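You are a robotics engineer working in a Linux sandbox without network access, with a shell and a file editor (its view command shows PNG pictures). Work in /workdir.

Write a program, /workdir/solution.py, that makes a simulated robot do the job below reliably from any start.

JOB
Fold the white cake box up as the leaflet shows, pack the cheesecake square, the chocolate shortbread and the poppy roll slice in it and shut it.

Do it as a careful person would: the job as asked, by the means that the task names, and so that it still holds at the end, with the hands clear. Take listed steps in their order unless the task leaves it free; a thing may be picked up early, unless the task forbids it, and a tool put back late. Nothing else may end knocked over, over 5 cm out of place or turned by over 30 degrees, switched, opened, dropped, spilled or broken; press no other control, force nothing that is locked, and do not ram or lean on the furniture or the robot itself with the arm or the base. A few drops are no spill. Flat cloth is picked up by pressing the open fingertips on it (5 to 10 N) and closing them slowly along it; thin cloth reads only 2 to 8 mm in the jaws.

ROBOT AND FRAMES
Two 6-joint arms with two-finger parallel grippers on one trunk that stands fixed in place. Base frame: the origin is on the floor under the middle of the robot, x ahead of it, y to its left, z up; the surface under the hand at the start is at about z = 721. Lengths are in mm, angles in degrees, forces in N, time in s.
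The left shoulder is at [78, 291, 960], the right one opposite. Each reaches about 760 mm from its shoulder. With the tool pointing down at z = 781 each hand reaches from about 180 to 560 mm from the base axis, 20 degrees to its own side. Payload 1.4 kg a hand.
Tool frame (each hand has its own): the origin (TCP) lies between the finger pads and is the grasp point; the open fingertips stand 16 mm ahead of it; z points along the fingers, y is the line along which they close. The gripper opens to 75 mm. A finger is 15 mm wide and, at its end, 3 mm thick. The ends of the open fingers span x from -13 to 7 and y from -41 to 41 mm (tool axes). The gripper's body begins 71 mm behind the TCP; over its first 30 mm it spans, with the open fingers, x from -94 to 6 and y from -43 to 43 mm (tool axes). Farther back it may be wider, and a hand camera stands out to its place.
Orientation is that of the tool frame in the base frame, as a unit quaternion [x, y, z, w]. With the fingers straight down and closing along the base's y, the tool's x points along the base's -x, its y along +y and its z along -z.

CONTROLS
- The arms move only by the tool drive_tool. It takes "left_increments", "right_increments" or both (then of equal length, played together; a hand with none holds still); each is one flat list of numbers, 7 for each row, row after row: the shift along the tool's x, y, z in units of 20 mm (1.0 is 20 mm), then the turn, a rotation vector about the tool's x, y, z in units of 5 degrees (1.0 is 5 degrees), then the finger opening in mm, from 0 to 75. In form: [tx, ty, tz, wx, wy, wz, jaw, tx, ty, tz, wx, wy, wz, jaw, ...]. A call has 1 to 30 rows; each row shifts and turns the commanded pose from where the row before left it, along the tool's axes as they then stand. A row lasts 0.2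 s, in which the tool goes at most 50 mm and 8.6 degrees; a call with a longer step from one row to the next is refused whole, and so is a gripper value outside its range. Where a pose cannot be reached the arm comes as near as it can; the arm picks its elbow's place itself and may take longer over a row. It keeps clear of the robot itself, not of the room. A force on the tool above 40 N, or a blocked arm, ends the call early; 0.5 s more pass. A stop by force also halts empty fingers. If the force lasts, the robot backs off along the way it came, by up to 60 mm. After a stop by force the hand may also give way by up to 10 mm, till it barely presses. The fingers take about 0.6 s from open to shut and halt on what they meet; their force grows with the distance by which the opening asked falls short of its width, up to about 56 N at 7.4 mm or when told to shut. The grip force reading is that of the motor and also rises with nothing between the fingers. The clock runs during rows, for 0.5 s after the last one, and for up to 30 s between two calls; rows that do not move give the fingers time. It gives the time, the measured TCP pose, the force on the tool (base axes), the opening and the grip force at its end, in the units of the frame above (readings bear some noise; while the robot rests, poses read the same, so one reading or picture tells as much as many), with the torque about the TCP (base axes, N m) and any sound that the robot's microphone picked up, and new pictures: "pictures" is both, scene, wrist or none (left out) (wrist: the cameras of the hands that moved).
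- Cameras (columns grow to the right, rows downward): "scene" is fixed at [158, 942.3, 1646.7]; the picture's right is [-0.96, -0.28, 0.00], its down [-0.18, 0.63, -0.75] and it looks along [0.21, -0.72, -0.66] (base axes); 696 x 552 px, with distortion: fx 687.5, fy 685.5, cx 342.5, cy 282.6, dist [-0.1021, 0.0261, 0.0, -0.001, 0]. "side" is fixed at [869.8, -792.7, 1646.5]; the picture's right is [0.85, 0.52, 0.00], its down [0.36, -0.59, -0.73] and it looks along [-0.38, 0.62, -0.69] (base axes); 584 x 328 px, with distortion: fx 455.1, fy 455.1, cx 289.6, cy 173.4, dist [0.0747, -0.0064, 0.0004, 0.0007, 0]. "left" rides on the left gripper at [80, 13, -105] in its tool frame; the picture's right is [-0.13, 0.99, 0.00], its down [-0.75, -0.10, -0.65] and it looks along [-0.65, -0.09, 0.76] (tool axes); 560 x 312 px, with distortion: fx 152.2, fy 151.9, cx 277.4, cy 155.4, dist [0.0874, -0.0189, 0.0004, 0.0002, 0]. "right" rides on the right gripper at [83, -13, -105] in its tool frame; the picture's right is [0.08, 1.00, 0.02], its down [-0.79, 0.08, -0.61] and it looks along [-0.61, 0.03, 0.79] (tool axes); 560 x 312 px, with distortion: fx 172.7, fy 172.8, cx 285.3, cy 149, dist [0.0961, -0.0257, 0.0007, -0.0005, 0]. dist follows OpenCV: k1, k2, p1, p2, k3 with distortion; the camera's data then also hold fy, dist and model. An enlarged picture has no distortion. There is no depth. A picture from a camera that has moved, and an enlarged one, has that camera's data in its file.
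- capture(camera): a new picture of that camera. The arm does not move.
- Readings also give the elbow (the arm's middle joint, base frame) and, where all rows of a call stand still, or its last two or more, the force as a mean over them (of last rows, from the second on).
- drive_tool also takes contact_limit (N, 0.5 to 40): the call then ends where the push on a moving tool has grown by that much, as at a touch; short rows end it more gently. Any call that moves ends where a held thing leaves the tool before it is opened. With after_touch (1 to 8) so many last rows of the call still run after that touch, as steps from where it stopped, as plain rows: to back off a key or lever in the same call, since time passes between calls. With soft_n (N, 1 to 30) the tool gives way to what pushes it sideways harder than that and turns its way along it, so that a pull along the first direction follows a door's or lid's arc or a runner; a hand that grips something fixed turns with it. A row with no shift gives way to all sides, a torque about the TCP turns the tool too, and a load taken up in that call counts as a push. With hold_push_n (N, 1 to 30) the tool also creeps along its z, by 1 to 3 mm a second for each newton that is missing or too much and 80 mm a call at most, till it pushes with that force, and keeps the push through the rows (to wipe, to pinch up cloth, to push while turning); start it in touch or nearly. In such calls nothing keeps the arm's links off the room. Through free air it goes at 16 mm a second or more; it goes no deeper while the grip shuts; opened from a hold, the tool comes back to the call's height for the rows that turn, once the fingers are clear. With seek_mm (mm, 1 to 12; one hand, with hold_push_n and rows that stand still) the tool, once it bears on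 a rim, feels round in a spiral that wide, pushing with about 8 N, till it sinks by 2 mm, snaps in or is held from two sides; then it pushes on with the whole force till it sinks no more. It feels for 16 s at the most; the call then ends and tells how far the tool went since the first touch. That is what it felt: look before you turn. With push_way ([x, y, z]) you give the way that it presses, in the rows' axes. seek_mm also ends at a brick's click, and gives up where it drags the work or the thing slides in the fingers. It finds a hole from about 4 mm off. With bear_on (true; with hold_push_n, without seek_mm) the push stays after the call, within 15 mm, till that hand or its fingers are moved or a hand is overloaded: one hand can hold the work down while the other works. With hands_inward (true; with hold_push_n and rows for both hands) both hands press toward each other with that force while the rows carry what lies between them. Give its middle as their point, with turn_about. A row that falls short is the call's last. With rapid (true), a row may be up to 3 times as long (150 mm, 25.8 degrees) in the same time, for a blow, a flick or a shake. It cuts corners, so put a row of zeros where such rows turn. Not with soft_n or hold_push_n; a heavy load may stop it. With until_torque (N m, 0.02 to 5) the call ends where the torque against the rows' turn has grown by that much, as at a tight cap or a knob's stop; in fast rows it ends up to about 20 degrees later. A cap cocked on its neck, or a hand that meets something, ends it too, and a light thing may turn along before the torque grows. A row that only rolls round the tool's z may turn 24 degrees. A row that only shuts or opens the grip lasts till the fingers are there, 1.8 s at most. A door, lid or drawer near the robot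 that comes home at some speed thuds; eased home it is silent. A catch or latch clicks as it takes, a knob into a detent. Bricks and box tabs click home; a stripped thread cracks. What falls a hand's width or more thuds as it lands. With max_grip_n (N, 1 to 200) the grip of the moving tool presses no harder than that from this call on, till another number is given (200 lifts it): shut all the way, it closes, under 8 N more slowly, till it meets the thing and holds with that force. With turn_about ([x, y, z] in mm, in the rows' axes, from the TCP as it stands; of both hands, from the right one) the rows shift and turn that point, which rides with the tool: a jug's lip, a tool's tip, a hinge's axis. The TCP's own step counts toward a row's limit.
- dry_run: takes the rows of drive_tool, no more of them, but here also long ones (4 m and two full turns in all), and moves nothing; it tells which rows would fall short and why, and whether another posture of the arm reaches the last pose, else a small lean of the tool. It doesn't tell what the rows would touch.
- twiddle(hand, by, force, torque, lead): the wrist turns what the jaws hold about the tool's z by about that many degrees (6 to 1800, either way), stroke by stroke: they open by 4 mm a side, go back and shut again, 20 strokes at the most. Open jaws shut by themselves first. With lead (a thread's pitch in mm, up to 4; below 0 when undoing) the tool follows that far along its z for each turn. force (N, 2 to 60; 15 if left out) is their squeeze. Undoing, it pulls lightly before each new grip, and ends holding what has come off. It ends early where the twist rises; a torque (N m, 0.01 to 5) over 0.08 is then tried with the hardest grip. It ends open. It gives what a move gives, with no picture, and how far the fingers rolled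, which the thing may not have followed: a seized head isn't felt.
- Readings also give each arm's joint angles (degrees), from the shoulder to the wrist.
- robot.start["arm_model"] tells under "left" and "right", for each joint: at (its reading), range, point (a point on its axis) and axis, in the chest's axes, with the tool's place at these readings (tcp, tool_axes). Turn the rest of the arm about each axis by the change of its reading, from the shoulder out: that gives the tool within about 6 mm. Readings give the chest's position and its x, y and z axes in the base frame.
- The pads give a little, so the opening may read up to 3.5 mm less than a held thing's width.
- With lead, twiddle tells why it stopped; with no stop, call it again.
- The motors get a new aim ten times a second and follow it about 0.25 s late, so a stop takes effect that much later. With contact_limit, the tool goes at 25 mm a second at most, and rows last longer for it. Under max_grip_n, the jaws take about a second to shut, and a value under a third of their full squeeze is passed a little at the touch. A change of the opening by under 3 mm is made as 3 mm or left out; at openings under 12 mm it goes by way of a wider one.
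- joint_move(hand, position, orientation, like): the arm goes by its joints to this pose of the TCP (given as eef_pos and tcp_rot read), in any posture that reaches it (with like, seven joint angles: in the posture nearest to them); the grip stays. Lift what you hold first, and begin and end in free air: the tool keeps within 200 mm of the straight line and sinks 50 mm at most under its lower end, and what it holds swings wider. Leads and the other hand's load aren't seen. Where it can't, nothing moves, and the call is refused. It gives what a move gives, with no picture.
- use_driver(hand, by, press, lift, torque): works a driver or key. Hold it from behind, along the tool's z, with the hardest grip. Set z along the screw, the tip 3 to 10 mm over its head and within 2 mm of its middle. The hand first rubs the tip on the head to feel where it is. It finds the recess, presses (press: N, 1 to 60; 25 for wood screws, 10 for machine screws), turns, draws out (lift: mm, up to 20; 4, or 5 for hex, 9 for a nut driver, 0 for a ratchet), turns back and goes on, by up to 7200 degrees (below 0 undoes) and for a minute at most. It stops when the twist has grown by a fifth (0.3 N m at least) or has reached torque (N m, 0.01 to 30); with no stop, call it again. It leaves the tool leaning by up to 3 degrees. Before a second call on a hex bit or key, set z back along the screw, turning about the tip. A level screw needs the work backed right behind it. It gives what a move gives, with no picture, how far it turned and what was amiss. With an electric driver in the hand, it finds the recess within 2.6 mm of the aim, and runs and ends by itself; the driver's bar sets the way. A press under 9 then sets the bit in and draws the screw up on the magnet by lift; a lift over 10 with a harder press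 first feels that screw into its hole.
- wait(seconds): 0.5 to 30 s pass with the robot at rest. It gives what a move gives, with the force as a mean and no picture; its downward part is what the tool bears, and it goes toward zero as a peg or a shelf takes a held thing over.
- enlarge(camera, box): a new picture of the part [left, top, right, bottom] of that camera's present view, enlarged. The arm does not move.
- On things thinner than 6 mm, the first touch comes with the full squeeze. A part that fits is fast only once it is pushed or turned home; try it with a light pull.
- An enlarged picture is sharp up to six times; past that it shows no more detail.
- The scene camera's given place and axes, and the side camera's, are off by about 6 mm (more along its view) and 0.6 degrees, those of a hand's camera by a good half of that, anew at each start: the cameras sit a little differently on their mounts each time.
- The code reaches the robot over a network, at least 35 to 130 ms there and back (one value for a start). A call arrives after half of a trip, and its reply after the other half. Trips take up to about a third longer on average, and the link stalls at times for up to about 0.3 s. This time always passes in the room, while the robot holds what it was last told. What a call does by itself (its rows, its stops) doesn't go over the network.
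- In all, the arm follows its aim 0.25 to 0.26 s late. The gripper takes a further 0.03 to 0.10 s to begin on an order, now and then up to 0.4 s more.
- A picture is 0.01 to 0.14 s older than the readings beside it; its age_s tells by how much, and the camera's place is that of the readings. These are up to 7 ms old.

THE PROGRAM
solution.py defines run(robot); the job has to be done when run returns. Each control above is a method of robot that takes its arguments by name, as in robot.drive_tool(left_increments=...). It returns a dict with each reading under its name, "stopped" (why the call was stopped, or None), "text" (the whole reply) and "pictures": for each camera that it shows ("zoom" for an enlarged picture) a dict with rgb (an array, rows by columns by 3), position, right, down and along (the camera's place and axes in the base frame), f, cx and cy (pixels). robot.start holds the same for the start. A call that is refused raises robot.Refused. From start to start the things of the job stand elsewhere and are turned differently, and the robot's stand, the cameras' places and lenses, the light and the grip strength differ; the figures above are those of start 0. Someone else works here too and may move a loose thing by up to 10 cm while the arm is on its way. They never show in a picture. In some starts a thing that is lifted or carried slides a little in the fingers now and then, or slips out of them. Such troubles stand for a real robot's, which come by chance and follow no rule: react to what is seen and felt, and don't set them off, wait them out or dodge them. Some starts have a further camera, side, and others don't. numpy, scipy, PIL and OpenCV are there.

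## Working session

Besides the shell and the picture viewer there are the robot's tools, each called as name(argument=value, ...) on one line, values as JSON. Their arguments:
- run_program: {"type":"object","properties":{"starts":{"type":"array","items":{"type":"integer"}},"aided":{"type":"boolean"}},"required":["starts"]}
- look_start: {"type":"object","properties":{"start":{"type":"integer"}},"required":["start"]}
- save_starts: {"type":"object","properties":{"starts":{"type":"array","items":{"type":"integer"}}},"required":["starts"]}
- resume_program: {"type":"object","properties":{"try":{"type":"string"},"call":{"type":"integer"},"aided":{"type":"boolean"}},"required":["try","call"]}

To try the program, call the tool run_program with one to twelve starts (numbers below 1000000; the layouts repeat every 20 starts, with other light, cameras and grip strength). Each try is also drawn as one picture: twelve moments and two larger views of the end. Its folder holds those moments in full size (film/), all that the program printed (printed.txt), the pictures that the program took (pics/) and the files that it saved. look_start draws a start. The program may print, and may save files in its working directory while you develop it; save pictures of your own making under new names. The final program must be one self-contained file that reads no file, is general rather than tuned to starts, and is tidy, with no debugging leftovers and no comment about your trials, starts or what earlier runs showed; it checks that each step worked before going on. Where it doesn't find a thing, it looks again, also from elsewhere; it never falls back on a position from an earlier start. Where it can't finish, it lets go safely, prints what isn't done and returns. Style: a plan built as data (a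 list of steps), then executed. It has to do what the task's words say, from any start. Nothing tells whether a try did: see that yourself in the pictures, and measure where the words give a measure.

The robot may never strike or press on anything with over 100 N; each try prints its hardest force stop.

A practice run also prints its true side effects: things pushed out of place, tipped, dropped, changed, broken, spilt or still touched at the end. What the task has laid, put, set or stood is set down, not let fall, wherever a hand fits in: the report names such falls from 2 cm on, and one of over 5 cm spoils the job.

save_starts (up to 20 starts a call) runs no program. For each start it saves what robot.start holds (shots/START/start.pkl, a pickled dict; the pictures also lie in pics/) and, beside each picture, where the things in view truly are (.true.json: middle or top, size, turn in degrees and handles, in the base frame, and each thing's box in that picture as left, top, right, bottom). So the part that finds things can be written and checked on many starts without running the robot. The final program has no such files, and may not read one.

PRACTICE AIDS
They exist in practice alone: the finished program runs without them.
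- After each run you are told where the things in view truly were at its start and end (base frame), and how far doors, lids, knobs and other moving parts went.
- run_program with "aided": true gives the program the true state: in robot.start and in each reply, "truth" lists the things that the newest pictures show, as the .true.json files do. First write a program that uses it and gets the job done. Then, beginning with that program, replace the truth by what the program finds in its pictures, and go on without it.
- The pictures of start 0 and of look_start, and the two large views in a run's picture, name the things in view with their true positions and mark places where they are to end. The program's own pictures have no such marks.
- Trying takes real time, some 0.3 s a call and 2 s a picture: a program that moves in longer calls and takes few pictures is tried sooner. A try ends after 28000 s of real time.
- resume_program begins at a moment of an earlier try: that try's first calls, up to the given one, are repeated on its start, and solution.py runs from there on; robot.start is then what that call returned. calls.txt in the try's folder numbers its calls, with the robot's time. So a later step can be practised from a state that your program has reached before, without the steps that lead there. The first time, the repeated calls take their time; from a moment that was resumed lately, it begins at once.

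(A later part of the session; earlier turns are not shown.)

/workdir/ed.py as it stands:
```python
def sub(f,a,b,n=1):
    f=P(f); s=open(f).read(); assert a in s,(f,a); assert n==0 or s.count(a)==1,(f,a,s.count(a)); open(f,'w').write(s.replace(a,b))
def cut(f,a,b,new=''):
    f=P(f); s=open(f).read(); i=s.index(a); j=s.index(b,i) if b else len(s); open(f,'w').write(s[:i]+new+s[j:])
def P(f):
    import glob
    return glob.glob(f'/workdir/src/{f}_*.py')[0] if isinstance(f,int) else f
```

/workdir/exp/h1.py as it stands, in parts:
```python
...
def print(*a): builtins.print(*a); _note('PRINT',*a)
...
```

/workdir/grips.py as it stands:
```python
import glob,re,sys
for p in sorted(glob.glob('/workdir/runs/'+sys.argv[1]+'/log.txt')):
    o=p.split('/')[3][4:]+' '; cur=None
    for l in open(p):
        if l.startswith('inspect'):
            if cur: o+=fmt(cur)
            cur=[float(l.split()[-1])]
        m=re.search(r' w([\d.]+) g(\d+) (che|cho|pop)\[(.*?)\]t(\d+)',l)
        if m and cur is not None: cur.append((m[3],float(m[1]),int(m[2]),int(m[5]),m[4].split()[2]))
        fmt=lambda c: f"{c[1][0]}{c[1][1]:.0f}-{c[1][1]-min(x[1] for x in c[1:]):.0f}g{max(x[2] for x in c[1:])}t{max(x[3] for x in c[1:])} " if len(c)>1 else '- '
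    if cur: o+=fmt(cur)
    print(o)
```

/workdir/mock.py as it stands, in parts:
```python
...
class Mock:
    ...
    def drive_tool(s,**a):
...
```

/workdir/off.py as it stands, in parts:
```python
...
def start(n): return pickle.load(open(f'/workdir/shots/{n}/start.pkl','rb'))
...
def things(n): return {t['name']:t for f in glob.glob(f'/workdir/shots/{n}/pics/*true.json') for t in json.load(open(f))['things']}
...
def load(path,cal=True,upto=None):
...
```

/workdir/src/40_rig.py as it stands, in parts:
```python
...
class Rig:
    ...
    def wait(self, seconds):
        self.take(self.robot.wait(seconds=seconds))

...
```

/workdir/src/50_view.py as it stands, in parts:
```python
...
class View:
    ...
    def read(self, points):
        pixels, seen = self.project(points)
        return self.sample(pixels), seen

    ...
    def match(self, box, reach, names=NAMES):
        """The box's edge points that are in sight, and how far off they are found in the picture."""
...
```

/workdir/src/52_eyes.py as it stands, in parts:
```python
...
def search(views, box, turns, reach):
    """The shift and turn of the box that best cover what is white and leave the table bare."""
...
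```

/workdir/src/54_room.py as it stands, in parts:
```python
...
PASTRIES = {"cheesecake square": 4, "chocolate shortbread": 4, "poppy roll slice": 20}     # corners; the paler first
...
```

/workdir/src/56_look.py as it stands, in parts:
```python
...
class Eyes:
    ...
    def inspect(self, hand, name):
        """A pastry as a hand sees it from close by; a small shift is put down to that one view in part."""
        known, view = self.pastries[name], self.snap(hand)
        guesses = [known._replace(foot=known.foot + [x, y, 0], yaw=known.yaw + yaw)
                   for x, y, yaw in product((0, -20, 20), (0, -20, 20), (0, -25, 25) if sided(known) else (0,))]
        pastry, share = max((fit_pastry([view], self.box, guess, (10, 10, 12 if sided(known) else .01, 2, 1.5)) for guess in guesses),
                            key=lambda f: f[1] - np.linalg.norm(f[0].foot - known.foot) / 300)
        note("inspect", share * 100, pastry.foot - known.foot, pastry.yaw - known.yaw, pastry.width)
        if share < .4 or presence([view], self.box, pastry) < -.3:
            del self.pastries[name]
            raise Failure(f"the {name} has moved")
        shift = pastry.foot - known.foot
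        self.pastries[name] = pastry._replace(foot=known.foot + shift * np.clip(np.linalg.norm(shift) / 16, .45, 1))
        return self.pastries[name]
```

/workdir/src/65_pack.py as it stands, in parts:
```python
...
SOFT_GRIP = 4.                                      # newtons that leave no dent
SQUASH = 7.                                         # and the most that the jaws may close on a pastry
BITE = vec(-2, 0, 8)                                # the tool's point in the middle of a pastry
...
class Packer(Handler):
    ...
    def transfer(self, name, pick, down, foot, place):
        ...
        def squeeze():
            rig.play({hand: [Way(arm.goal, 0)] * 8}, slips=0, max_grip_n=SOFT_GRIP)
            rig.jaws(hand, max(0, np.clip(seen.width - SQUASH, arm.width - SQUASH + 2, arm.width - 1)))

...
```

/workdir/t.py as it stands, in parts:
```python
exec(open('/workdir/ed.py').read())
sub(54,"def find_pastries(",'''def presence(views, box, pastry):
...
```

```bash
cd /workdir && grep -A12 "^inspect" runs/067_start150/log.txt | head -16 | cut -c1-150; echo; grep -E "#(69[0-9]|70[0-3]) " runs/080_start213/log.txt | cut -c1-190; python3 - <<'E'
from off import *
for n in (10,13,14,2,6):
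    print(n,[(k[:4],t.get('size')) for k,t in things(n).items() if k in PASTRIES])
E
python3 grips.py '08[89]_*'; cat exp/fall.py | head -40; sed -n '/def settle/,/def gaps/p' src/40_rig.py | head -14
```

```text
inspect 89.2 [-7.7  0.4  0. ] 0.0 49.8
    #626 l[274 -0 36] e[0 -1 1] w74.9  
    #627 l[272 1 6] e[-2 0 -1] w74.9  
    #628 l[276 -1 10] e[2 -2 3] w74.9  
    #629 l[275 -1 8] e[1 -1 1] w74.9  
    #630 l[273 1 7] e[-1 0 -1] w48.8 g3 che[7 -1 -4]t0  
    #631 l[34 -33 90] e[-1 2 -3] w38.6 g8 che[3 -0 -13]t32 chee[37,-33,86]  
    #635 l[35 -33 90] e[-0 2 -3] w38.6 g8 che[3 0 -12]t32  
    #636 l[34 -34 93] e[-1 1 -0] w38.6 g8 che[3 0 -13]t32 chee[36,-34,89]  
    #637 l[39 -40 10] e[4 -5 5] w36.0 g3 che[8 1 -7]t0 box[282,128,718]y4t0 bw=0 chee[45,-39,12]  
    #638 l[35 -37 5] e[-0 -2 -0] w60.7 che[12 -2 -2]t0  
    #639 l[35 -36 90] e[-1 -1 -3] w60.7  
  look#642 box[282,128,718]y4t0 bw=0 chee[45,-39,12] |
--
inspect 80.9 [-2.   0.5  0. ] -0.1 49.9
    #667 l[191 -147 41] e[2 -2 5] w74.9  

    #690 l[246 -110 8] e[2 2 1] w74.6  
    #691 l[246 -110 7] e[3 2 1] w49.8 g6 pop[2 -2 -4]t0  
    #692 l[223 -101 87] e[223 -136 -9] w43.2  {'stopped': 'stopped in row 8 (left hand): the held thing left the tool; the commanded pose is now the measured one', 'stopped in 
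    #695 l[223 -101 87] e[-0 -2 0] w0.0 g24  
    #696 l[223 -101 87] e[-0 -2 0] w0.0 g24  
    #697 r[-37 -703 191] e[-0 0 0] w74.9  
#700 pack the poppy roll slice cpu60
10 [('chee', [53.0, 53.0, 22.0]), ('choc', [50.0, 50.0, 21.0]), ('popp', [52.0, 52.0, 21.0])]
13 [('chee', [49.0, 49.0, 25.0]), ('choc', [49.0, 49.0, 21.0]), ('popp', [56.0, 56.0, 22.0])]
14 [('chee', [51.0, 51.0, 22.0]), ('choc', [54.0, 54.0, 20.0]), ('popp', [57.0, 57.0, 20.0])]
2 [('chee', [55.0, 55.0, 25.0]), ('choc', [56.0, 56.0, 19.0]), ('popp', [52.0, 52.0, 20.0])]
6 [('chee', [48.0, 48.0, 22.0]), ('choc', [52.0, 52.0, 21.0]), ('popp', [51.0, 51.0, 21.0])]
start213 che48-5g11t1 cho48-5g10t32 pop52-3g13t1 
start222 che51-3g6t1 
start233 che42-1g8t1 cho45-3g5t30 pop51-4g4t3 
start236 che44-0g5t2 cho49-0g3t9 pop51-4g5t2 
start240 che49-6g5t1 cho48-2g5t5 pop49-4g3t1 
start242 
start244 pop45-1g6t1 che45-0g4t7 cho46-4g4t1 - pop51-4g4t3 
start247 che47-2g9t1 cho48-2g12t1 pop49-1g9t2 
start250 che49-4g5t24 cho42-0g4t38 pop43-0g5t3 
start251 che48-1g7t10 cho46-4g5t30 pop48-5g6t0 pop44-0g4t1 
start254 che47-4g6t1 - cho49-1g5t0 pop52-2g13t1 
start258 che49-3g3t2 - cho46-2g3t4 pop51-4g5t1 
start222 che50-2g11t1 cho48-1g7t32 pop49-5g9t4 
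start242 che46-0g5t1 cho49-0g4t32 pop48-4g3t2 
start254 che45-0g4t1 - cho48-3g5t0 - pop51-2g5t1 
start264 pop49-0g3t0 che49-3g4t9 cho46-3g5t1 pop51-3g5t2 
start265 che48-1g10t1 cho42-0g6t3 pop53-3g5t11 
start269 che42-0g6t9 cho47-2g8t17 pop50-2g11t5 
start271 che51-3g12t14 cho42-0g5t8 pop48-4g4t1 
start273 che48-4g9t1 cho44-0g3t28 pop48-0g4t7 
start30 che47-9g5t11 cho48-5g11t33 pop43-0g5t3 
import numpy as np
from scipy.spatial.transform import Rotation
def run(robot):
    R=Rotation.from_quat(robot.start['left_tcp_rot']).as_matrix()
    def go(dz,jaw,n,dx=0,dy=0,**k):
        r=robot.drive_tool(left_increments=[*map(float,R.T@[dx,dy,dz]/n/20),0,0,0,jaw]*n,**k)
        p=[(t['centre'],t['tilt']) for t in r.get('truth') or [] if 'poppy' in t['name']]
        print(dz,jaw,'->',r['left_width'],r['left_grasp_force'],r['left_eef_pos'][2],p,(r['stopped'] or '')[:50])
    exec(SEQ)
    def settle(self, hand, tolerance=1.5, tries=2):
        """Take out what friction has left of the way to the goal."""
        arm = self.arms[hand]
        for _ in range(tries):
            if np.linalg.norm(apply(arm.pose, TIP) - apply(arm.goal, TIP)) < tolerance:
                break
            e = arm.q_goal + arm.bend(arm.q_goal) - arm.q - arm.bend(arm.q, arm.way)
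            matters = np.abs(e) * np.linalg.norm(arm.jacobian(arm.q, TIP)[1][:3], axis=0) > .6
            arm.trim = arm.trim + np.where(matters, e, 0)
            arm.lead = np.where(matters & (e * arm.lead < 0), .6 * np.sign(e), arm.lead)
            self.play({hand: [Way(arm.goal, arm.jaw, arm.push)]})
        arm.trim = np.zeros(6)

    def sweep(self, hand, poses, jaw):
```

```bash
cd /workdir && cat > t27.py <<'E'
from off import *
TH={n:things(n) for n in range(20)}; R=[]
for p in sorted(glob.glob('runs/0[678][0-9]_start*/log.txt')):
    run,n=map(int,re.findall(r'\d+',p)); cur=None; pit=None
    if run<67: continue
    def fin(c):
        if c and len(c['g'])>2 and c['pit']:
            k=next(k for k in PASTRIES if k[:3]==c['g'][0][0]); s=TH[n%20].get(k,{}).get('size')
            up=[g for g in c['g'] if g[5]>60]
            if s and up: R.append([run,n,list(PASTRIES).index(k),*c['pit'],s[0],s[2],c['w']-s[0],c['dx'],s[0]-c['g'][0][1],s[0]-min(g[1] for g in c['g']),up[0][2],c['g'][0][4],up[0][4],up[0][3]])
    for l in open(p):
        m=re.match(r'pack \w+ \((\d+), \d+\) (\d+)',l)
        if m: pit=int(m[1]),int(m[2])
        if l.startswith('aside'): pit=None
        if l.startswith('inspect'): fin(cur); cur=dict(w=float(l.split()[-1]),dx=float(re.search(r'\[\s*(\S+)',l)[1]),pit=pit,g=[])
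        m=re.search(r'\[\S+ \S+ (\S+)\] e\S+ \S+ \S+ w([\d.]+) g(\d+) (che|cho|pop)\[(.*?)\]t(\d+)',l)
        if m and cur: cur['g'].append((m[4],float(m[2]),int(m[3]),int(m[6]),int(m[5].split()[2]),int(m[1])))
    fin(cur)
R=np.array(R); print(len(R)); print('run start kind pitch put W H seenW-W dx touch squash g z0 z1 tilt')
R=R[np.argsort(-R[:,10])]; print(np.rint(R[:16]).astype(int))
for lo,hi in((0,13),(13,25),(25,33),(33,41),(41,60)):
    S=R[(R[:,3]>=lo)&(R[:,3]<hi)]; print(lo,len(S),S[:,7:].mean(0),S[:,7:].std(0))
np.set_printoptions(precision=2); print(np.corrcoef(R[:,[3,6,7,8,10,12,13]].T))
E
python3 t27.py
```

```text
177
run start kind pitch put W H seenW-W dx touch squash g z0 z1 tilt
[[ 67 150   0  48  16  53  22  -3  -8   4  17   8  -4 -13  32]
 [ 80 213   2  20  20  56  22  -9  -7   8  15   5   1  -1   1]
 [ 89  30   0  46  36  53  22  -4 -10   6  15   5  -7 -12  11]
 [ 72 190   2  32  32  52  21  -8  -5   6  13   4  -1  -2   2]
 [ 69 163   2  28  28  58  21  -4  -2   6  13   5   1 -10   1]
 [ 80 231   0  50  36  56  24  -3  -5   6  12   6  -4  -7   3]
 [ 71 180   1  24  16  54  22  -4  -3   5  12   9   1  -2   8]
 [ 67 153   2  48  40  56  22  -5  -5   6  11   6  -4 -11  10]
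 [ 80 225   0  24  24  56  24  -3  -6   7  11   5   0 -10   0]
 [ 69 171   0  48  36  56  24  -4  -6   5  11   5  -4 -21  12]
 [ 72 194   2  12  12  57  20  -5   1   6  11   4  -4  -9   1]
 [ 69 163   2  32  32  58  21  -3  -2   7  11   3  -2  -5   1]
 [ 72 188   0  36  36  49  23  -3  -2   4  11   7   4 -18   7]
 [ 72 194   1   8   8  54  20  -5   2  10  10   5  -1  -2   0]
 [ 71 184   2  28  28  56  22  -2  -1   6  10   6  -3  -8   1]
 [ 88 258   2  28  28  58  22  -4   2   7  10   5   2  -2   1]]
0 15 [-3.4  0.3  5.5  8.1  3.9  0.5 -1.8 12.9] [ 1.4  2.8  2.3  1.3  1.   2.2  2.6 44.7]
13 44 [-3.1 -1.7  5.3  8.2  4.  -1.3 -4.4  1.9] [1.3 3.  1.9 1.7 1.2 2.2 2.8 2.4]
25 43 [-3.3 -2.9  5.5  8.2  4.  -2.4 -5.8  3.8] [1.2 2.3 1.9 1.6 1.  2.5 3.3 6.2]
33 29 [-2.7 -2.3  5.1  7.8  3.8 -3.2 -6.5 11.2] [ 0.9  2.   1.6  1.3  1.   2.3  4.1 12.6]
41 46 [-2.6 -3.7  5.4  8.5  4.2 -3.  -7.2 13.3] [1.1 3.3 2.  2.1 1.  2.1 4.  8.8]
[[ 1.    0.17  0.18 -0.35  0.08 -0.39 -0.41]
 [ 0.17  1.    0.27  0.02  0.06  0.04  0.04]
 [ 0.18  0.27  1.    0.19 -0.32 -0.05  0.09]
 [-0.35  0.02  0.19  1.   -0.23  0.18  0.26]
 [ 0.08  0.06 -0.32 -0.23  1.    0.01 -0.19]
 [-0.39  0.04 -0.05  0.18  0.01  1.    0.62]
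 [-0.41  0.04  0.09  0.26 -0.19  0.62  1.  ]]
```

```bash
cd /workdir; cat > solution.py <<'E'
import numpy as np
from scipy.spatial.transform import Rotation
def run(robot):
    R=Rotation.from_quat(robot.start['left_tcp_rot']).as_matrix()
    def go(dz,jaw,n,dx=0,dy=0,**k):
        r=robot.drive_tool(left_increments=[*map(float,R.T@[dx,dy,dz]/n/20),0,0,0,jaw]*n,**k)
        if r['stopped']: print('STOP',r['stopped'][:60])
        return r
    print(robot.start['left_eef_pos'])
    def curve():
        o=[]
        for w in (57,53.5,50.4,47.3,44.2):
            r=go(0,w,3); o.append((r['left_width'],r['left_grasp_force']))
        print(r['left_eef_pos'],o,[(t['centre'],t['yaw']) for t in r['truth'] if 'cheese' in t['name']]); go(0,70,3)
    curve()
    print([go(-3,70,1)['left_eef_pos'][2] for _ in range(3)])
    curve()
    print([go(-3,70,1)['left_eef_pos'][2] for _ in range(9)])
    print([go(3,70,1)['left_eef_pos'][2] for _ in range(7)])
    curve()
E
```

```text
(no output)
```

resume_program(try="089_start30", call=639, aided=true)

```text
start 30: the program ran to its end; ended at 1057 s after 37 calls; force stops 0; side effects: the hand isn't clear of cb cheesecake; picture: runs/090_start30/film.png
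truly, at the start (base frame, mm): white cake box middle [365.0, 168.0, 718.0], turned 164.0 degrees; cheesecake square middle [557.0, 148.0, 729.0], turned -171.0 degrees; white cake box inside top [364.0, 167.0, 719.0], turned 164.0 degrees; chocolate shortbread middle [514.0, -57.0, 730.0], turned -109.0 degrees; poppy roll slice middle [434.0, -184.0, 729.0], turned 0.0 degrees; folded daffodil napkin middle [464.0, -571.0, 832.0], turned 45.0 degrees; white cake box right side middle [257.0, 199.0, 718.0], turned to 0.0 degrees (shut 90.0, open 0.0); white cake box back wall middle [332.0, 57.0, 718.0], turned to -0.0 degrees (shut 90.0, open 0.0); white cake box right back ear middle [225.0, 89.0, 718.0], turned to 0.0 degrees (shut 90.0, open 0.0); white cake box left side middle [472.0, 136.0, 718.0], turned to 0.0 degrees (shut 90.0, open 0.0); white cake box left back ear middle [440.0, 26.0, 718.0], turned to 0.0 degrees (shut 90.0, open 0.0); white cake box front wall middle [397.0, 279.0, 718.0], turned to -0.0 degrees (shut 90.0, open 0.0); white cake box lid middle [301.0, -51.0, 718.0], turned to 0.0 degrees (shut 90.0, open 0.0); white cake box right front ear middle [290.0, 311.0, 718.0], turned to -0.0 degrees (shut 90.0, open 0.0); white cake box right lid wing middle [201.0, -26.0, 718.0], turned to 0.0 degrees (shut 90.0, open 0.0); white cake box wall top middle [405.0, 306.0, 718.0], turned to -0.0 degrees (shut 90.0, open 0.0)
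truly, at the end (base frame, mm): white cake box middle [346.0, 248.0, 720.0], turned -176.0 degrees; cheesecake square middle [559.0, 148.0, 728.0], turned -171.0 degrees; white cake box inside top [346.0, 247.0, 721.0], turned -176.0 degrees; chocolate shortbread middle [514.0, -57.0, 730.0], turned -109.0 degrees; poppy roll slice middle [434.0, -184.0, 729.0], turned 0.0 degrees; white cake box left back ear middle [409.0, 167.0, 747.0], turned to 93.1 degrees (shut 90.0, open 0.0); white cake box left side middle [431.0, 254.0, 746.0], turned to 90.4 degrees (shut 90.0, open 0.0); white cake box left lid wing middle [441.0, 22.0, 739.0], turned to 95.4 degrees (shut 90.0, open 0.0); white cake box back wall middle [353.0, 132.0, 720.0], turned to -5.2 degrees (shut 90.0, open 0.0); leaflet middle [725.0, 202.0, 850.0], turned 75.0 degrees; white cake box lid middle [361.0, 21.0, 718.0], turned to 4.1 degrees (shut 90.0, open 0.0); white cake box left front ear middle [396.0, 339.0, 744.0], turned to 89.6 degrees (shut 90.0, open 0.0); white cake box right back ear middle [293.0, 159.0, 747.0], turned to 92.2 degrees (shut 90.0, open 0.0); white cake box inner wall middle [340.0, 333.0, 745.0], turned to 90.1 degrees (shut 90.0, open 0.0); white cake box front wall middle [340.0, 338.0, 744.0], turned to 89.5 degrees (shut 90.0, open 0.0); white cake box wall top middle [340.0, 336.0, 770.0], turned to 89.1 degrees (shut 90.0, open 0.0)
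truly, parts that move: white cake box right side turns from 90 (shut) to 0 (open) degrees: 0 at the start, 0 to 152.1 on the way, 90.5 at the end; white cake box back wall turns from 90 (shut) to 0 (open) degrees: -0 at the start, -5.5 to 1.1 on the way, -5.2 at the end; white cake box right back ear turns from 90 (shut) to 0 (open) degrees: 0 at the start, -27.3 to 158.8 on the way, 92.2 at the end; white cake box left side turns from 90 (shut) to 0 (open) degrees: 0 at the start, 0 to 153.4 on the way, 90.4 at the end; white cake box left back ear turns from 90 (shut) to 0 (open) degrees: 0 at the start, -29.8 to 160.3 on the way, 93.1 at the end; white cake box front wall turns from 90 (shut) to 0 (open) degrees: -0 at the start, -0 to 90.2 on the way, 89.5 at the end; white cake box lid turns from 90 (shut) to 0 (open) degrees: 0 at the start, -3 to 18.1 on the way, 4.1 at the end; white cake box right front ear turns from 90 (shut) to 0 (open) degrees: -0 at the start, -26.8 to 159.4 on the way, 89.6 at the end
[550.6, 151.2, 730.4]
STOP stopped in row 3 (left hand): the held thing left the tool; 
[550.2, 150.8, 729.2] [(57.1, 0.0), (52.9, 0.5), (50.4, 2.0), (46.8, 2.4), (44.0, 5.5)] [([558.0, 149.0, 728.0], -171.0)]
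[729.2, 729.2, 726.0]
STOP stopped in row 3 (left hand): the held thing left the tool; 
STOP stopped in row 2 (left hand): the held thing left the tool; 
[551.3, 150.4, 725.9] [(56.8, 0.0), (53.8, 0.0), (49.6, 0.8), (46.8, 2.9), (44.0, 4.7)] [([558.0, 148.0, 728.0], -171.0)]
[725.8, 725.5, 723.1, 722.7, 722.4, 722.4, 722.2, 722.2, 722.1]
[722.3, 722.3, 722.3, 722.5, 722.6, 722.5, 722.9]
[552.8, 150.4, 723.4] [(56.6, 0.0), (53.8, 0.1), (49.3, 1.1), (46.8, 2.1), (44.5, 3.7)] [([559.0, 148.0, 728.0], -171.0)]
```

```bash
cd /workdir; python3 - <<'E'
from off import *
TH={n:things(n) for n in range(20)}; b=pickle.load(open('/tmp/new.pkl','rb'))
for k in PASTRIES:
    e=np.array([[x['P'][k][2]-TH[n%20][k]['size'][0],x['P'][k][3]-TH[n%20][k]['size'][2]] for n,x in b.items() if k in x['P'] and k in TH[n%20]])
    print(k,np.percentile(e[:,0],(0,5,50,95,100)),np.percentile(e[:,1],(0,50,100)))
E
```

```text
cheesecake square [-4.4 -3.9 -2.5 -1.  -0.4] [-3.9 -0.5  1.6]
chocolate shortbread [-7.  -5.1 -3.3 -1.9 -1.5] [-7.5 -3.6 -1.2]
poppy roll slice [-6.5 -5.5 -3.7 -2.  -1.3] [-7.1 -4.1 -2.1]
```

```bash
cd /workdir && cat > e.py <<'E'
exec(open('/workdir/ed.py').read())
sub(65,'SQUASH = 7.                                         # and the most that the jaws may close on a pastry','SQUASH = 4.5                                        # and how far the jaws close past a pastry\'s outline')
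sub(65,'arm.width - SQUASH + 2, arm.width - 1)','arm.width - 3, arm.width - .3)')
sub(56,'''        self.pastries[name] = pastry._replace(foot=known.foot + shift * np.clip(np.linalg.norm(shift) / 16, .45, 1))
''','''        self.pastries[name] = pastry._replace(foot=known.foot + shift * np.clip(np.linalg.norm(shift) / 16, .45, 1),
                                              width=max(pastry.width, known.width))
''')
E
python3 e.py; ./mk 'calls=1500,trace=["pack"],stop="shut the lid"' 089_start30 612; cat mk | cut -c1-300
```

```text
#!/usr/bin/env python3
"""mk 'CFG dict' [run call]"""
import sys,glob,pickle,base64
s=''.join(open(f).read() for f in sorted(glob.glob('/workdir/src/*.py'))+['/workdir/exp/dbg.py','/workdir/exp/h1.py'])
ck=None
if len(sys.argv)>2: ck=base64.b64encode(pickle.load(open(glob.glob(f'/workdir/runs/{sys.argv[2]}*/d.pkl')[0],'rb'))['cks'][int(sys.argv[3])]).decode()
import os
if os.environ.get("X"): s+=open(f"/workdir/exp/{os.environ[chr(88)]}.py").read()
s+=f"CFG=dict({sys.argv[1] if len(sys.argv)>1 else ''})\nCK={ck!r}\n"; compile(s,'solution.py','exec'); open('/workdir/solution.py','w').write(s)
```

resume_program(try="089_start30", call=612, aided=true)

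```text
start 30: the program ran to its end; ended at 1144 s after 130 calls; force stops 0; side effects: cb poppy broken; picture: runs/091_start30/film.png
truly, at the start (base frame, mm): white cake box middle [365.0, 168.0, 718.0], turned 164.0 degrees; cheesecake square middle [557.0, 148.0, 729.0], turned -171.0 degrees; white cake box inside top [364.0, 167.0, 719.0], turned 164.0 degrees; chocolate shortbread middle [514.0, -57.0, 730.0], turned -109.0 degrees; poppy roll slice middle [434.0, -184.0, 729.0], turned 0.0 degrees; folded daffodil napkin middle [464.0, -571.0, 832.0], turned 45.0 degrees; white cake box right side middle [257.0, 199.0, 718.0], turned to 0.0 degrees (shut 90.0, open 0.0); white cake box back wall middle [332.0, 57.0, 718.0], turned to -0.0 degrees (shut 90.0, open 0.0); white cake box right back ear middle [225.0, 89.0, 718.0], turned to 0.0 degrees (shut 90.0, open 0.0); white cake box left side middle [472.0, 136.0, 718.0], turned to 0.0 degrees (shut 90.0, open 0.0); white cake box left back ear middle [440.0, 26.0, 718.0], turned to 0.0 degrees (shut 90.0, open 0.0); white cake box front wall middle [397.0, 279.0, 718.0], turned to -0.0 degrees (shut 90.0, open 0.0); white cake box lid middle [301.0, -51.0, 718.0], turned to 0.0 degrees (shut 90.0, open 0.0); white cake box right front ear middle [290.0, 311.0, 718.0], turned to -0.0 degrees (shut 90.0, open 0.0); white cake box right lid wing middle [201.0, -26.0, 718.0], turned to 0.0 degrees (shut 90.0, open 0.0); white cake box wall top middle [405.0, 306.0, 718.0], turned to -0.0 degrees (shut 90.0, open 0.0)
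truly, at the end (base frame, mm): white cake box middle [381.0, 178.0, 718.0], turned 172.0 degrees; cheesecake square middle [414.0, 141.0, 730.0], turned 171.0 degrees; white cake box inside top [381.0, 176.0, 719.0], turned 172.0 degrees; chocolate shortbread middle [339.0, 145.0, 730.0], turned -97.0 degrees; poppy roll slice middle [381.0, 202.0, 730.0], turned -40.0 degrees; white cake box wall top middle [393.0, 264.0, 770.0], turned to 89.1 degrees (shut 90.0, open 0.0); white cake box inner wall middle [392.0, 262.0, 745.0], turned to 90.1 degrees (shut 90.0, open 0.0); white cake box front wall middle [393.0, 267.0, 744.0], turned to 89.5 degrees (shut 90.0, open 0.0); white cake box right front ear middle [337.0, 272.0, 744.0], turned to 89.6 degrees (shut 90.0, open 0.0); white cake box left front ear middle [449.0, 257.0, 744.0], turned to 89.6 degrees (shut 90.0, open 0.0); white cake box right side middle [296.0, 189.0, 744.0], turned to 90.5 degrees (shut 90.0, open 0.0); white cake box left side middle [466.0, 166.0, 744.0], turned to 90.4 degrees (shut 90.0, open 0.0); white cake box left back ear middle [427.0, 85.0, 744.0], turned to 93.1 degrees (shut 90.0, open 0.0); white cake box right back ear middle [312.0, 97.0, 744.0], turned to 86.2 degrees (shut 90.0, open 0.0); white cake box back wall middle [366.0, 63.0, 718.0], turned to -0.0 degrees (shut 90.0, open 0.0); white cake box lid flap middle [339.0, -140.0, 749.0], turned to 66.7 degrees (shut 90.0, open 0.0)
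truly, parts that move: white cake box right side turns from 90 (shut) to 0 (open) degrees: 0 at the start, 0 to 152.1 on the way, 90.5 at the end; white cake box back wall turns from 90 (shut) to 0 (open) degrees: -0 at the start, -5.5 to 1.1 on the way, -0 at the end; white cake box right back ear turns from 90 (shut) to 0 (open) degrees: 0 at the start, -27.3 to 158.8 on the way, 86.2 at the end; white cake box left side turns from 90 (shut) to 0 (open) degrees: 0 at the start, 0 to 153.4 on the way, 90.4 at the end; white cake box left back ear turns from 90 (shut) to 0 (open) degrees: 0 at the start, -29.8 to 160.3 on the way, 93.1 at the end; white cake box front wall turns from 90 (shut) to 0 (open) degrees: -0 at the start, -0 to 90.2 on the way, 89.5 at the end; white cake box lid turns from 90 (shut) to 0 (open) degrees: 0 at the start, -3 to 18.1 on the way, 3.5 at the end; white cake box right front ear turns from 90 (shut) to 0 (open) degrees: -0 at the start, -26.8 to 159.4 on the way, 89.6 at the end
```

```bash
cd /workdir && grep -E "inspect|che\[|cho\[|pop\[|PRINT|^pack" runs/091_start30/log.txt | cut -c1-130
```

```text
pack left (46, 180) 20 (35, -35) 90
inspect 97.2 [-9.   0.3  0. ] -1.2 49.7
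    #641 l[272 67 6] e[-2 1 -2] w47.0 g5 che[6 1 -5]t0  
    #642 l[272 67 6] e[-2 1 -1] w46.5 g3 che[7 1 -5]t0  
    #643 l[32 -32 90] e[-3 3 -3] w46.5 g2 che[2 -0 -11]t27 bw=-4 chee[32,-31,88]  
    #647 l[32 -31 90] e[-4 4 -3] w46.5 g3 che[1 -1 -12]t27 chee[30,-31,87]  
    #648 l[34 -34 94] e[-2 1 0] w46.5 g3 che[2 -1 -11]t26 chee=0  
    #649 l[34 -35 11] e[-2 0 5] w46.5 g3 che[4 -1 -7]t0 box[288,67,718]y3t0 bw=0 lid=3 chee[36,-34,12]  
    #650 l[34 -34 10] e[-2 1 4] w61.6 che[5 -1 -6]t0  
pack right (40, 180) 40 (-35, -35) 90
inspect 95.7 [-3.9  1.1  0. ] 0.4 47.1
    #685 r[168 -214 7] e[-0 -0 0] w46.5 g6 cho[-0 -1 -2]t0  
    #686 r[168 -214 7] e[-0 -0 -0] w45.4 g3 cho[-0 -1 -2]t0  
    #687 r[-33 -34 95] e[-1 1 -0] w45.1 g2 cho[0 0 -6]t0  
    #691 r[-33 -34 96] e[-1 1 0] w45.1 g2 cho[0 -0 -6]t0  
    #692 r[-34 -36 10] e[-3 -1 2] w45.1 g2 cho[1 -0 -5]t0 choc[-37,-36,12]  
    #693 r[-33 -35 11] e[-2 0 3] w58.0 cho[-0 -2 -6]t0  
pack left (36, 126) 36 (0, 31) 0
inspect 80.0 [-1.2  3.8  0. ] -0.0 46.3
    #723 l[102 -350 1] e[-4 2 -5] w46.2 g9 pop[4 -5 2]t3  
    #724 l[102 -350 2] e[-4 2 -5] w43.4 g2 pop[3 -5 2]t3 fl=67  {'stopped': 'stopped in row 2 (left hand): the held thing left the
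    #727 l[102 -350 3] e[-4 2 -4] w43.1 g1 pop[3 -6 1]t3 r[-58 -531 188] e[-2 1 -2] w75.0 box[381,178,718]y-8t0 chee[38,-32,12] ch
    #728 l[-2 27 94] e[-2 -1 -2] w43.1 g1 pop[-1 -6 -0]t3  
    #732 l[1 30 94] e[1 2 -1] w43.1 g2 pop[-2 -6 -1]t3  
    #733 l[0 28 94] e[0 -0 -1] w43.1 g1 pop[-2 -6 -1]t3  
    #734 l[-1 27 8] e[-1 -1 0] w43.1 pop[-3 -6 -0]t3 popp[-2,24,15]  
    #735 l[-1 27 7] e[-1 -1 -0] w57.1 pop[-3 -5 -3]t0 popp[-2,24,12]  
```

```bash
cd /workdir; grep -E "^(72[0-8]|11[0-6]) " runs/091_start30/calls.txt; cat > solution.py <<'E'
def run(robot):
    print(robot.start['left_width'],robot.start['left_grasp_force'])
    for k in range(4):
        r=robot.wait(seconds=.5); print(r['left_width'],r['left_grasp_force'])
E
```

```text
110 193.1 s drive_tool
111 194.6 s drive_tool
112 194.7 s capture
113 194.8 s capture
114 194.9 s capture
115 196.9 s drive_tool
116 197.0 s capture
720 1120.3 s drive_tool
721 1121.0 s drive_tool
722 1121.8 s drive_tool
723 1124.3 s drive_tool
724 1125.7 s drive_tool
725 1127.0 s joint_move
726 1127.7 s joint_move
727 1128.6 s drive_tool
728 1134.8 s drive_tool
```

resume_program(try="091_start30", call=723, aided=true)

```text
start 30: the program ran to its end; ended at 1129 s after 4 calls; force stops 0; side effects: cake box flap is still touched; cb poppy is still touched; picture: runs/092_start30/film.png
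truly, at the start (base frame, mm): white cake box middle [365.0, 168.0, 718.0], turned 164.0 degrees; cheesecake square middle [557.0, 148.0, 729.0], turned -171.0 degrees; white cake box inside top [364.0, 167.0, 719.0], turned 164.0 degrees; chocolate shortbread middle [514.0, -57.0, 730.0], turned -109.0 degrees; poppy roll slice middle [434.0, -184.0, 729.0], turned 0.0 degrees; folded daffodil napkin middle [464.0, -571.0, 832.0], turned 45.0 degrees; white cake box right side middle [257.0, 199.0, 718.0], turned to 0.0 degrees (shut 90.0, open 0.0); white cake box back wall middle [332.0, 57.0, 718.0], turned to -0.0 degrees (shut 90.0, open 0.0); white cake box right back ear middle [225.0, 89.0, 718.0], turned to 0.0 degrees (shut 90.0, open 0.0); white cake box left side middle [472.0, 136.0, 718.0], turned to 0.0 degrees (shut 90.0, open 0.0); white cake box left back ear middle [440.0, 26.0, 718.0], turned to 0.0 degrees (shut 90.0, open 0.0); white cake box front wall middle [397.0, 279.0, 718.0], turned to -0.0 degrees (shut 90.0, open 0.0); white cake box lid middle [301.0, -51.0, 718.0], turned to 0.0 degrees (shut 90.0, open 0.0); white cake box right front ear middle [290.0, 311.0, 718.0], turned to -0.0 degrees (shut 90.0, open 0.0); white cake box right lid wing middle [201.0, -26.0, 718.0], turned to 0.0 degrees (shut 90.0, open 0.0); white cake box wall top middle [405.0, 306.0, 718.0], turned to -0.0 degrees (shut 90.0, open 0.0)
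truly, at the end (base frame, mm): white cake box middle [381.0, 177.0, 718.0], turned 172.0 degrees; cheesecake square middle [414.0, 140.0, 730.0], turned 171.0 degrees; white cake box inside top [381.0, 176.0, 719.0], turned 172.0 degrees; chocolate shortbread middle [338.0, 144.0, 730.0], turned -97.0 degrees; poppy roll slice middle [436.0, -182.0, 729.0], turned -1.0 degrees; white cake box lid flap middle [337.0, -140.0, 750.0], turned to 67.1 degrees (shut 90.0, open 0.0); white cake box left lid wing middle [429.0, -62.0, 744.0], turned to 95.4 degrees (shut 90.0, open 0.0); white cake box lid middle [350.0, -48.0, 724.0], turned to 3.5 degrees (shut 90.0, open 0.0); leaflet middle [607.0, -245.0, 850.0], turned -106.0 degrees; white cake box right lid wing middle [270.0, -40.0, 744.0], turned to 96.4 degrees (shut 90.0, open 0.0); white cake box back wall middle [365.0, 63.0, 718.0], turned to -0.0 degrees (shut 90.0, open 0.0); white cake box left back ear middle [427.0, 84.0, 744.0], turned to 93.1 degrees (shut 90.0, open 0.0); white cake box right back ear middle [311.0, 97.0, 744.0], turned to 86.2 degrees (shut 90.0, open 0.0); cart axle middle [736.0, -292.0, 754.0], turned 76.0 degrees; folded daffodil napkin middle [464.0, -571.0, 832.0], turned 45.0 degrees; white cake box left side middle [466.0, 165.0, 744.0], turned to 90.4 degrees (shut 90.0, open 0.0)
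truly, parts that move: white cake box right side turns from 90 (shut) to 0 (open) degrees: 0 at the start, 0 to 90.5 on the way, 90.5 at the end; white cake box back wall turns from 90 (shut) to 0 (open) degrees: -0 at the start, -4.2 to -0 on the way, -0 at the end; white cake box right back ear turns from 90 (shut) to 0 (open) degrees: 0 at the start, 0 to 92.2 on the way, 86.2 at the end; white cake box left side turns from 90 (shut) to 0 (open) degrees: 0 at the start, 0 to 90.4 on the way, 90.4 at the end; white cake box left back ear turns from 90 (shut) to 0 (open) degrees: 0 at the start, 0 to 93.1 on the way, 93.1 at the end; white cake box front wall turns from 90 (shut) to 0 (open) degrees: -0 at the start, -0 to 89.5 on the way, 89.5 at the end; white cake box lid turns from 90 (shut) to 0 (open) degrees: 0 at the start, 0 to 3.9 on the way, 3.5 at the end; white cake box right front ear turns from 90 (shut) to 0 (open) degrees: -0 at the start, -0 to 89.6 on the way, 89.6 at the end
46.2 9.5
42.3 10.7
41.2 5.9
41.2 5.9
41.2 6.3
```

resume_program(try="091_start30", call=724, aided=true)

```text
start 30: the program ran to its end; ended at 1130 s after 4 calls; force stops 0; side effects: cb poppy broken; cb poppy is still touched; picture: runs/093_start30/film.png
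truly, at the start (base frame, mm): white cake box middle [365.0, 168.0, 718.0], turned 164.0 degrees; cheesecake square middle [557.0, 148.0, 729.0], turned -171.0 degrees; white cake box inside top [364.0, 167.0, 719.0], turned 164.0 degrees; chocolate shortbread middle [514.0, -57.0, 730.0], turned -109.0 degrees; poppy roll slice middle [434.0, -184.0, 729.0], turned 0.0 degrees; folded daffodil napkin middle [464.0, -571.0, 832.0], turned 45.0 degrees; white cake box right side middle [257.0, 199.0, 718.0], turned to 0.0 degrees (shut 90.0, open 0.0); white cake box back wall middle [332.0, 57.0, 718.0], turned to -0.0 degrees (shut 90.0, open 0.0); white cake box right back ear middle [225.0, 89.0, 718.0], turned to 0.0 degrees (shut 90.0, open 0.0); white cake box left side middle [472.0, 136.0, 718.0], turned to 0.0 degrees (shut 90.0, open 0.0); white cake box left back ear middle [440.0, 26.0, 718.0], turned to 0.0 degrees (shut 90.0, open 0.0); white cake box front wall middle [397.0, 279.0, 718.0], turned to -0.0 degrees (shut 90.0, open 0.0); white cake box lid middle [301.0, -51.0, 718.0], turned to 0.0 degrees (shut 90.0, open 0.0); white cake box right front ear middle [290.0, 311.0, 718.0], turned to -0.0 degrees (shut 90.0, open 0.0); white cake box right lid wing middle [201.0, -26.0, 718.0], turned to 0.0 degrees (shut 90.0, open 0.0); white cake box wall top middle [405.0, 306.0, 718.0], turned to -0.0 degrees (shut 90.0, open 0.0)
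truly, at the end (base frame, mm): white cake box middle [381.0, 178.0, 718.0], turned 172.0 degrees; cheesecake square middle [414.0, 141.0, 730.0], turned 171.0 degrees; white cake box inside top [381.0, 176.0, 719.0], turned 172.0 degrees; chocolate shortbread middle [339.0, 145.0, 730.0], turned -97.0 degrees; poppy roll slice middle [436.0, -183.0, 729.0], turned -1.0 degrees; white cake box lid flap middle [339.0, -140.0, 749.0], turned to 66.7 degrees (shut 90.0, open 0.0); white cake box left lid wing middle [430.0, -61.0, 744.0], turned to 95.4 degrees (shut 90.0, open 0.0); white cake box lid middle [351.0, -48.0, 723.0], turned to 3.5 degrees (shut 90.0, open 0.0); leaflet middle [607.0, -245.0, 850.0], turned -106.0 degrees; white cake box right lid wing middle [271.0, -40.0, 744.0], turned to 96.4 degrees (shut 90.0, open 0.0); white cake box back wall middle [366.0, 63.0, 718.0], turned to -0.0 degrees (shut 90.0, open 0.0); white cake box left back ear middle [427.0, 85.0, 744.0], turned to 93.1 degrees (shut 90.0, open 0.0); fork middle [77.0, -498.0, 764.0], turned -15.0 degrees; white cake box right back ear middle [312.0, 97.0, 744.0], turned to 86.2 degrees (shut 90.0, open 0.0); cart axle middle [736.0, -292.0, 754.0], turned 76.0 degrees; folded daffodil napkin middle [464.0, -571.0, 832.0], turned 45.0 degrees
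truly, parts that move: white cake box right side turns from 90 (shut) to 0 (open) degrees: 0 at the start, 0 to 0 on the way, 0 at the end; white cake box back wall turns from 90 (shut) to 0 (open) degrees: -0 at the start, -0 to -0 on the way, -0 at the end; white cake box right back ear turns from 90 (shut) to 0 (open) degrees: 0 at the start, 0 to 86.2 on the way, 86.2 at the end; white cake box left side turns from 90 (shut) to 0 (open) degrees: 0 at the start, 0 to 0 on the way, 0 at the end; white cake box left back ear turns from 90 (shut) to 0 (open) degrees: 0 at the start, 0 to 93.1 on the way, 93.1 at the end; white cake box front wall turns from 90 (shut) to 0 (open) degrees: -0 at the start, -0 to -0 on the way, -0 at the end; white cake box lid turns from 90 (shut) to 0 (open) degrees: 0 at the start, 0 to 3.6 on the way, 3.5 at the end; white cake box right front ear turns from 90 (shut) to 0 (open) degrees: -0 at the start, -0 to -0 on the way, -0 at the end
43.4 2.2
43.1 1.5
43.1 1.1
43.1 1.3
43.1 1.7
```

```bash
cd /workdir; cat > solution.py <<'E'
def run(robot):
    def go(jaw,n,**k):
        r=robot.drive_tool(left_increments=[0,0,0,0,0,0,jaw]*n,**k); return r
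    def s(r): return '%.1f/%.1f%s'%(r['left_width'],r['left_grasp_force'],'!' if r['stopped'] else '')
    def t(r): return [t for t in r['truth'] if 'poppy' in t['name']]
    print(t(go(75,1)))
    for f in (2,3,4,2,3,4):
        o=[s(go(0,5,max_grip_n=f))]+[s(robot.wait(seconds=.5)) for k in range(7)]; print(f,*o); go(66,2,max_grip_n=200)
    for w in (47,45,47,45):
        print('lim',w,s(go(w,5,max_grip_n=4)),s(robot.wait(seconds=.5)),s(robot.wait(seconds=1))); go(66,2,max_grip_n=200)
    for w in (47,45,43):
        print('free',w,s(go(w+3,3)),s(go(w,2)),s(robot.wait(seconds=1))); r=go(66,2)
    print(t(r))
E
```

```text
(no output)
```

resume_program(try="091_start30", call=722, aided=true)

```text
start 30: the program ran to its end; ended at 1231 s after 83 calls; force stops 0; side effects: cb shortbread broken; cb shortbread was dropped, not set down; the hand isn't clear of cb poppy; picture: runs/094_start30/film.png
truly, at the start (base frame, mm): white cake box middle [365.0, 168.0, 718.0], turned 164.0 degrees; cheesecake square middle [557.0, 148.0, 729.0], turned -171.0 degrees; white cake box inside top [364.0, 167.0, 719.0], turned 164.0 degrees; chocolate shortbread middle [514.0, -57.0, 730.0], turned -109.0 degrees; poppy roll slice middle [434.0, -184.0, 729.0], turned 0.0 degrees; folded daffodil napkin middle [464.0, -571.0, 832.0], turned 45.0 degrees; white cake box right side middle [257.0, 199.0, 718.0], turned to 0.0 degrees (shut 90.0, open 0.0); white cake box back wall middle [332.0, 57.0, 718.0], turned to -0.0 degrees (shut 90.0, open 0.0); white cake box right back ear middle [225.0, 89.0, 718.0], turned to 0.0 degrees (shut 90.0, open 0.0); white cake box left side middle [472.0, 136.0, 718.0], turned to 0.0 degrees (shut 90.0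, open 0.0); white cake box left back ear middle [440.0, 26.0, 718.0], turned to 0.0 degrees (shut 90.0, open 0.0); white cake box front wall middle [397.0, 279.0, 718.0], turned to -0.0 degrees (shut 90.0, open 0.0); white cake box lid middle [301.0, -51.0, 718.0], turned to 0.0 degrees (shut 90.0, open 0.0); white cake box right front ear middle [290.0, 311.0, 718.0], turned to -0.0 degrees (shut 90.0, open 0.0); white cake box right lid wing middle [201.0, -26.0, 718.0], turned to 0.0 degrees (shut 90.0, open 0.0); white cake box wall top middle [405.0, 306.0, 718.0], turned to -0.0 degrees (shut 90.0, open 0.0)
truly, at the end (base frame, mm): white cake box middle [381.0, 174.0, 718.0], turned 170.0 degrees; cheesecake square middle [412.0, 136.0, 730.0], turned 169.0 degrees; white cake box inside top [381.0, 173.0, 719.0], turned 170.0 degrees; chocolate shortbread middle [447.0, 28.0, 738.0], turned -109.0 degrees; poppy roll slice middle [442.0, -183.0, 729.0], turned -2.0 degrees; white cake box left lid wing middle [421.0, -67.0, 740.0], turned to 96.1 degrees (shut 90.0, open 0.0); white cake box lid flap middle [327.0, -144.0, 741.0], turned to 66.3 degrees (shut 90.0, open 0.0); white cake box lid middle [343.0, -50.0, 719.0], turned to 0.7 degrees (shut 90.0, open 0.0); leaflet middle [607.0, -245.0, 850.0], turned -106.0 degrees; folded daffodil napkin middle [464.0, -571.0, 832.0], turned 45.0 degrees; white cake box right lid wing middle [263.0, -40.0, 740.0], turned to 96.4 degrees (shut 90.0, open 0.0); white cake box back wall middle [361.0, 60.0, 718.0], turned to -0.0 degrees (shut 90.0, open 0.0); white cake box left back ear middle [424.0, 80.0, 744.0], turned to 93.1 degrees (shut 90.0, open 0.0); tall glass middle [528.0, -611.0, 825.0], turned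 165.0 degrees; white cake box right back ear middle [309.0, 99.0, 744.0], turned to 92.1 degrees (shut 90.0, open 0.0); cart axle middle [736.0, -292.0, 754.0], turned 76.0 degrees
truly, parts that move: white cake box right side turns from 90 (shut) to 0 (open) degrees: 0 at the start, 0 to 90.5 on the way, 90.5 at the end; white cake box back wall turns from 90 (shut) to 0 (open) degrees: -0 at the start, -4.2 to -0 on the way, -0 at the end; white cake box right back ear turns from 90 (shut) to 0 (open) degrees: 0 at the start, 0 to 92.2 on the way, 92.1 at the end; white cake box left side turns from 90 (shut) to 0 (open) degrees: 0 at the start, 0 to 90.4 on the way, 90.4 at the end; white cake box left back ear turns from 90 (shut) to 0 (open) degrees: 0 at the start, 0 to 93.1 on the way, 93.1 at the end; white cake box front wall turns from 90 (shut) to 0 (open) degrees: -0 at the start, -0 to 89.5 on the way, 89.5 at the end; white cake box lid turns from 90 (shut) to 0 (open) degrees: 0 at the start, 0 to 3.9 on the way, 0.7 at the end; white cake box right front ear turns from 90 (shut) to 0 (open) degrees: -0 at the start, -0 to 89.6 on the way, 89.6 at the end
[{'name': 'poppy roll slice', 'centre': [434.0, -184.0, 729.0], 'size': [52.0, 52.0, 21.0], 'yaw': 0.0, 'tilt': 3, 'foot_top_z': [717.0, 741.0]}]
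2 43.7/3.3 43.7/3.3 43.7/3.4 43.7/3.6 43.7/3.1 43.7/3.0 43.7/3.0 43.7/3.1
3 44.5/2.4 44.5/2.6 44.5/2.8 44.5/2.7 44.5/2.2 44.5/2.6 44.5/2.2 44.5/2.4
4 44.5/2.8 44.5/3.2 44.5/3.1 44.5/2.1 44.5/2.2 44.5/2.7 44.5/2.5 44.5/2.2
2 45.1/2.3 45.1/2.9 45.1/2.0 45.1/1.7 45.1/2.4 45.1/2.0 45.1/2.5 45.1/2.1
3 44.8/1.8 44.8/2.7 44.8/2.6 44.8/2.6 44.8/2.3 44.8/2.7 44.8/2.4 44.8/2.5
4 44.5/2.9 44.5/2.5 44.5/2.7 44.5/2.6 44.5/2.4 44.5/3.0 44.5/2.3 44.5/3.1
lim 47 47.3/0.0! 46.8/0.8 46.8/1.1
lim 45 44.5/2.1! 44.8/2.2 44.8/2.6
lim 47 44.5/2.9! 47.0/1.3 47.0/1.5
lim 45 44.8/2.6! 44.8/2.2 44.8/2.1
free 47 50.1/1.2 46.2/1.4! 46.2/1.1
free 45 47.3/1.1! 44.8/2.5! 44.8/2.8
free 43 46.2/1.5! 42.8/4.3! 42.8/3.8
[{'name': 'poppy roll slice', 'centre': [442.0, -183.0, 729.0], 'size': [52.0, 52.0, 21.0], 'yaw': -2.0, 'tilt': 3, 'foot_top_z': [717.0, 741.0]}]
```

```bash
cd /workdir; python3 - <<'E'
from off import *
from collections import Counter
TH={n:things(n) for n in range(20)}; E=Counter(); R=[]
for p in sorted(glob.glob('runs/0[678][0-9]_start*/log.txt')):
    run,n=map(int,re.findall(r'\d+',p)); last={}
    if run<69: continue
    for l in open(p):
        for m in re.finditer(r'([lr])\[\S+ \S+ (\S+)\] e\S+ \S+ \S+ w([\d.]+)(?: g(\d+))?(?: (che|cho|pop)\[)?',l):
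            h,z,w,g,k=m[1],int(m[2]),float(m[3]),int(m[4] or 0),m[5]
            if not k and z>70 and 10<w<last.get(h,0)-3: E[g]+=1
            if k and z>70:
                s=TH[n%20].get(next(x for x in PASTRIES if x[:3]==k))
                if s: R.append((s['size'][0]-w,g))
            last[h]=w
print(E); R=np.array(R)
for s in range(3,12): print(s,sorted(Counter(np.int32(R[np.rint(R[:,0])==s,1]).tolist()).items()))
E
```

```text
Counter({0: 394, 1: 6, 36: 1, 2: 1})
3 []
4 []
5 [(2, 4), (3, 9)]
6 [(2, 6), (3, 32), (4, 2)]
7 [(2, 12), (3, 64), (4, 35), (5, 4)]
8 [(2, 1), (3, 31), (4, 77), (5, 28), (6, 3)]
9 [(3, 8), (4, 37), (5, 28), (6, 7)]
10 [(3, 2), (4, 19), (5, 17), (6, 4)]
11 [(3, 1), (4, 5), (5, 4), (6, 4), (7, 2)]
```

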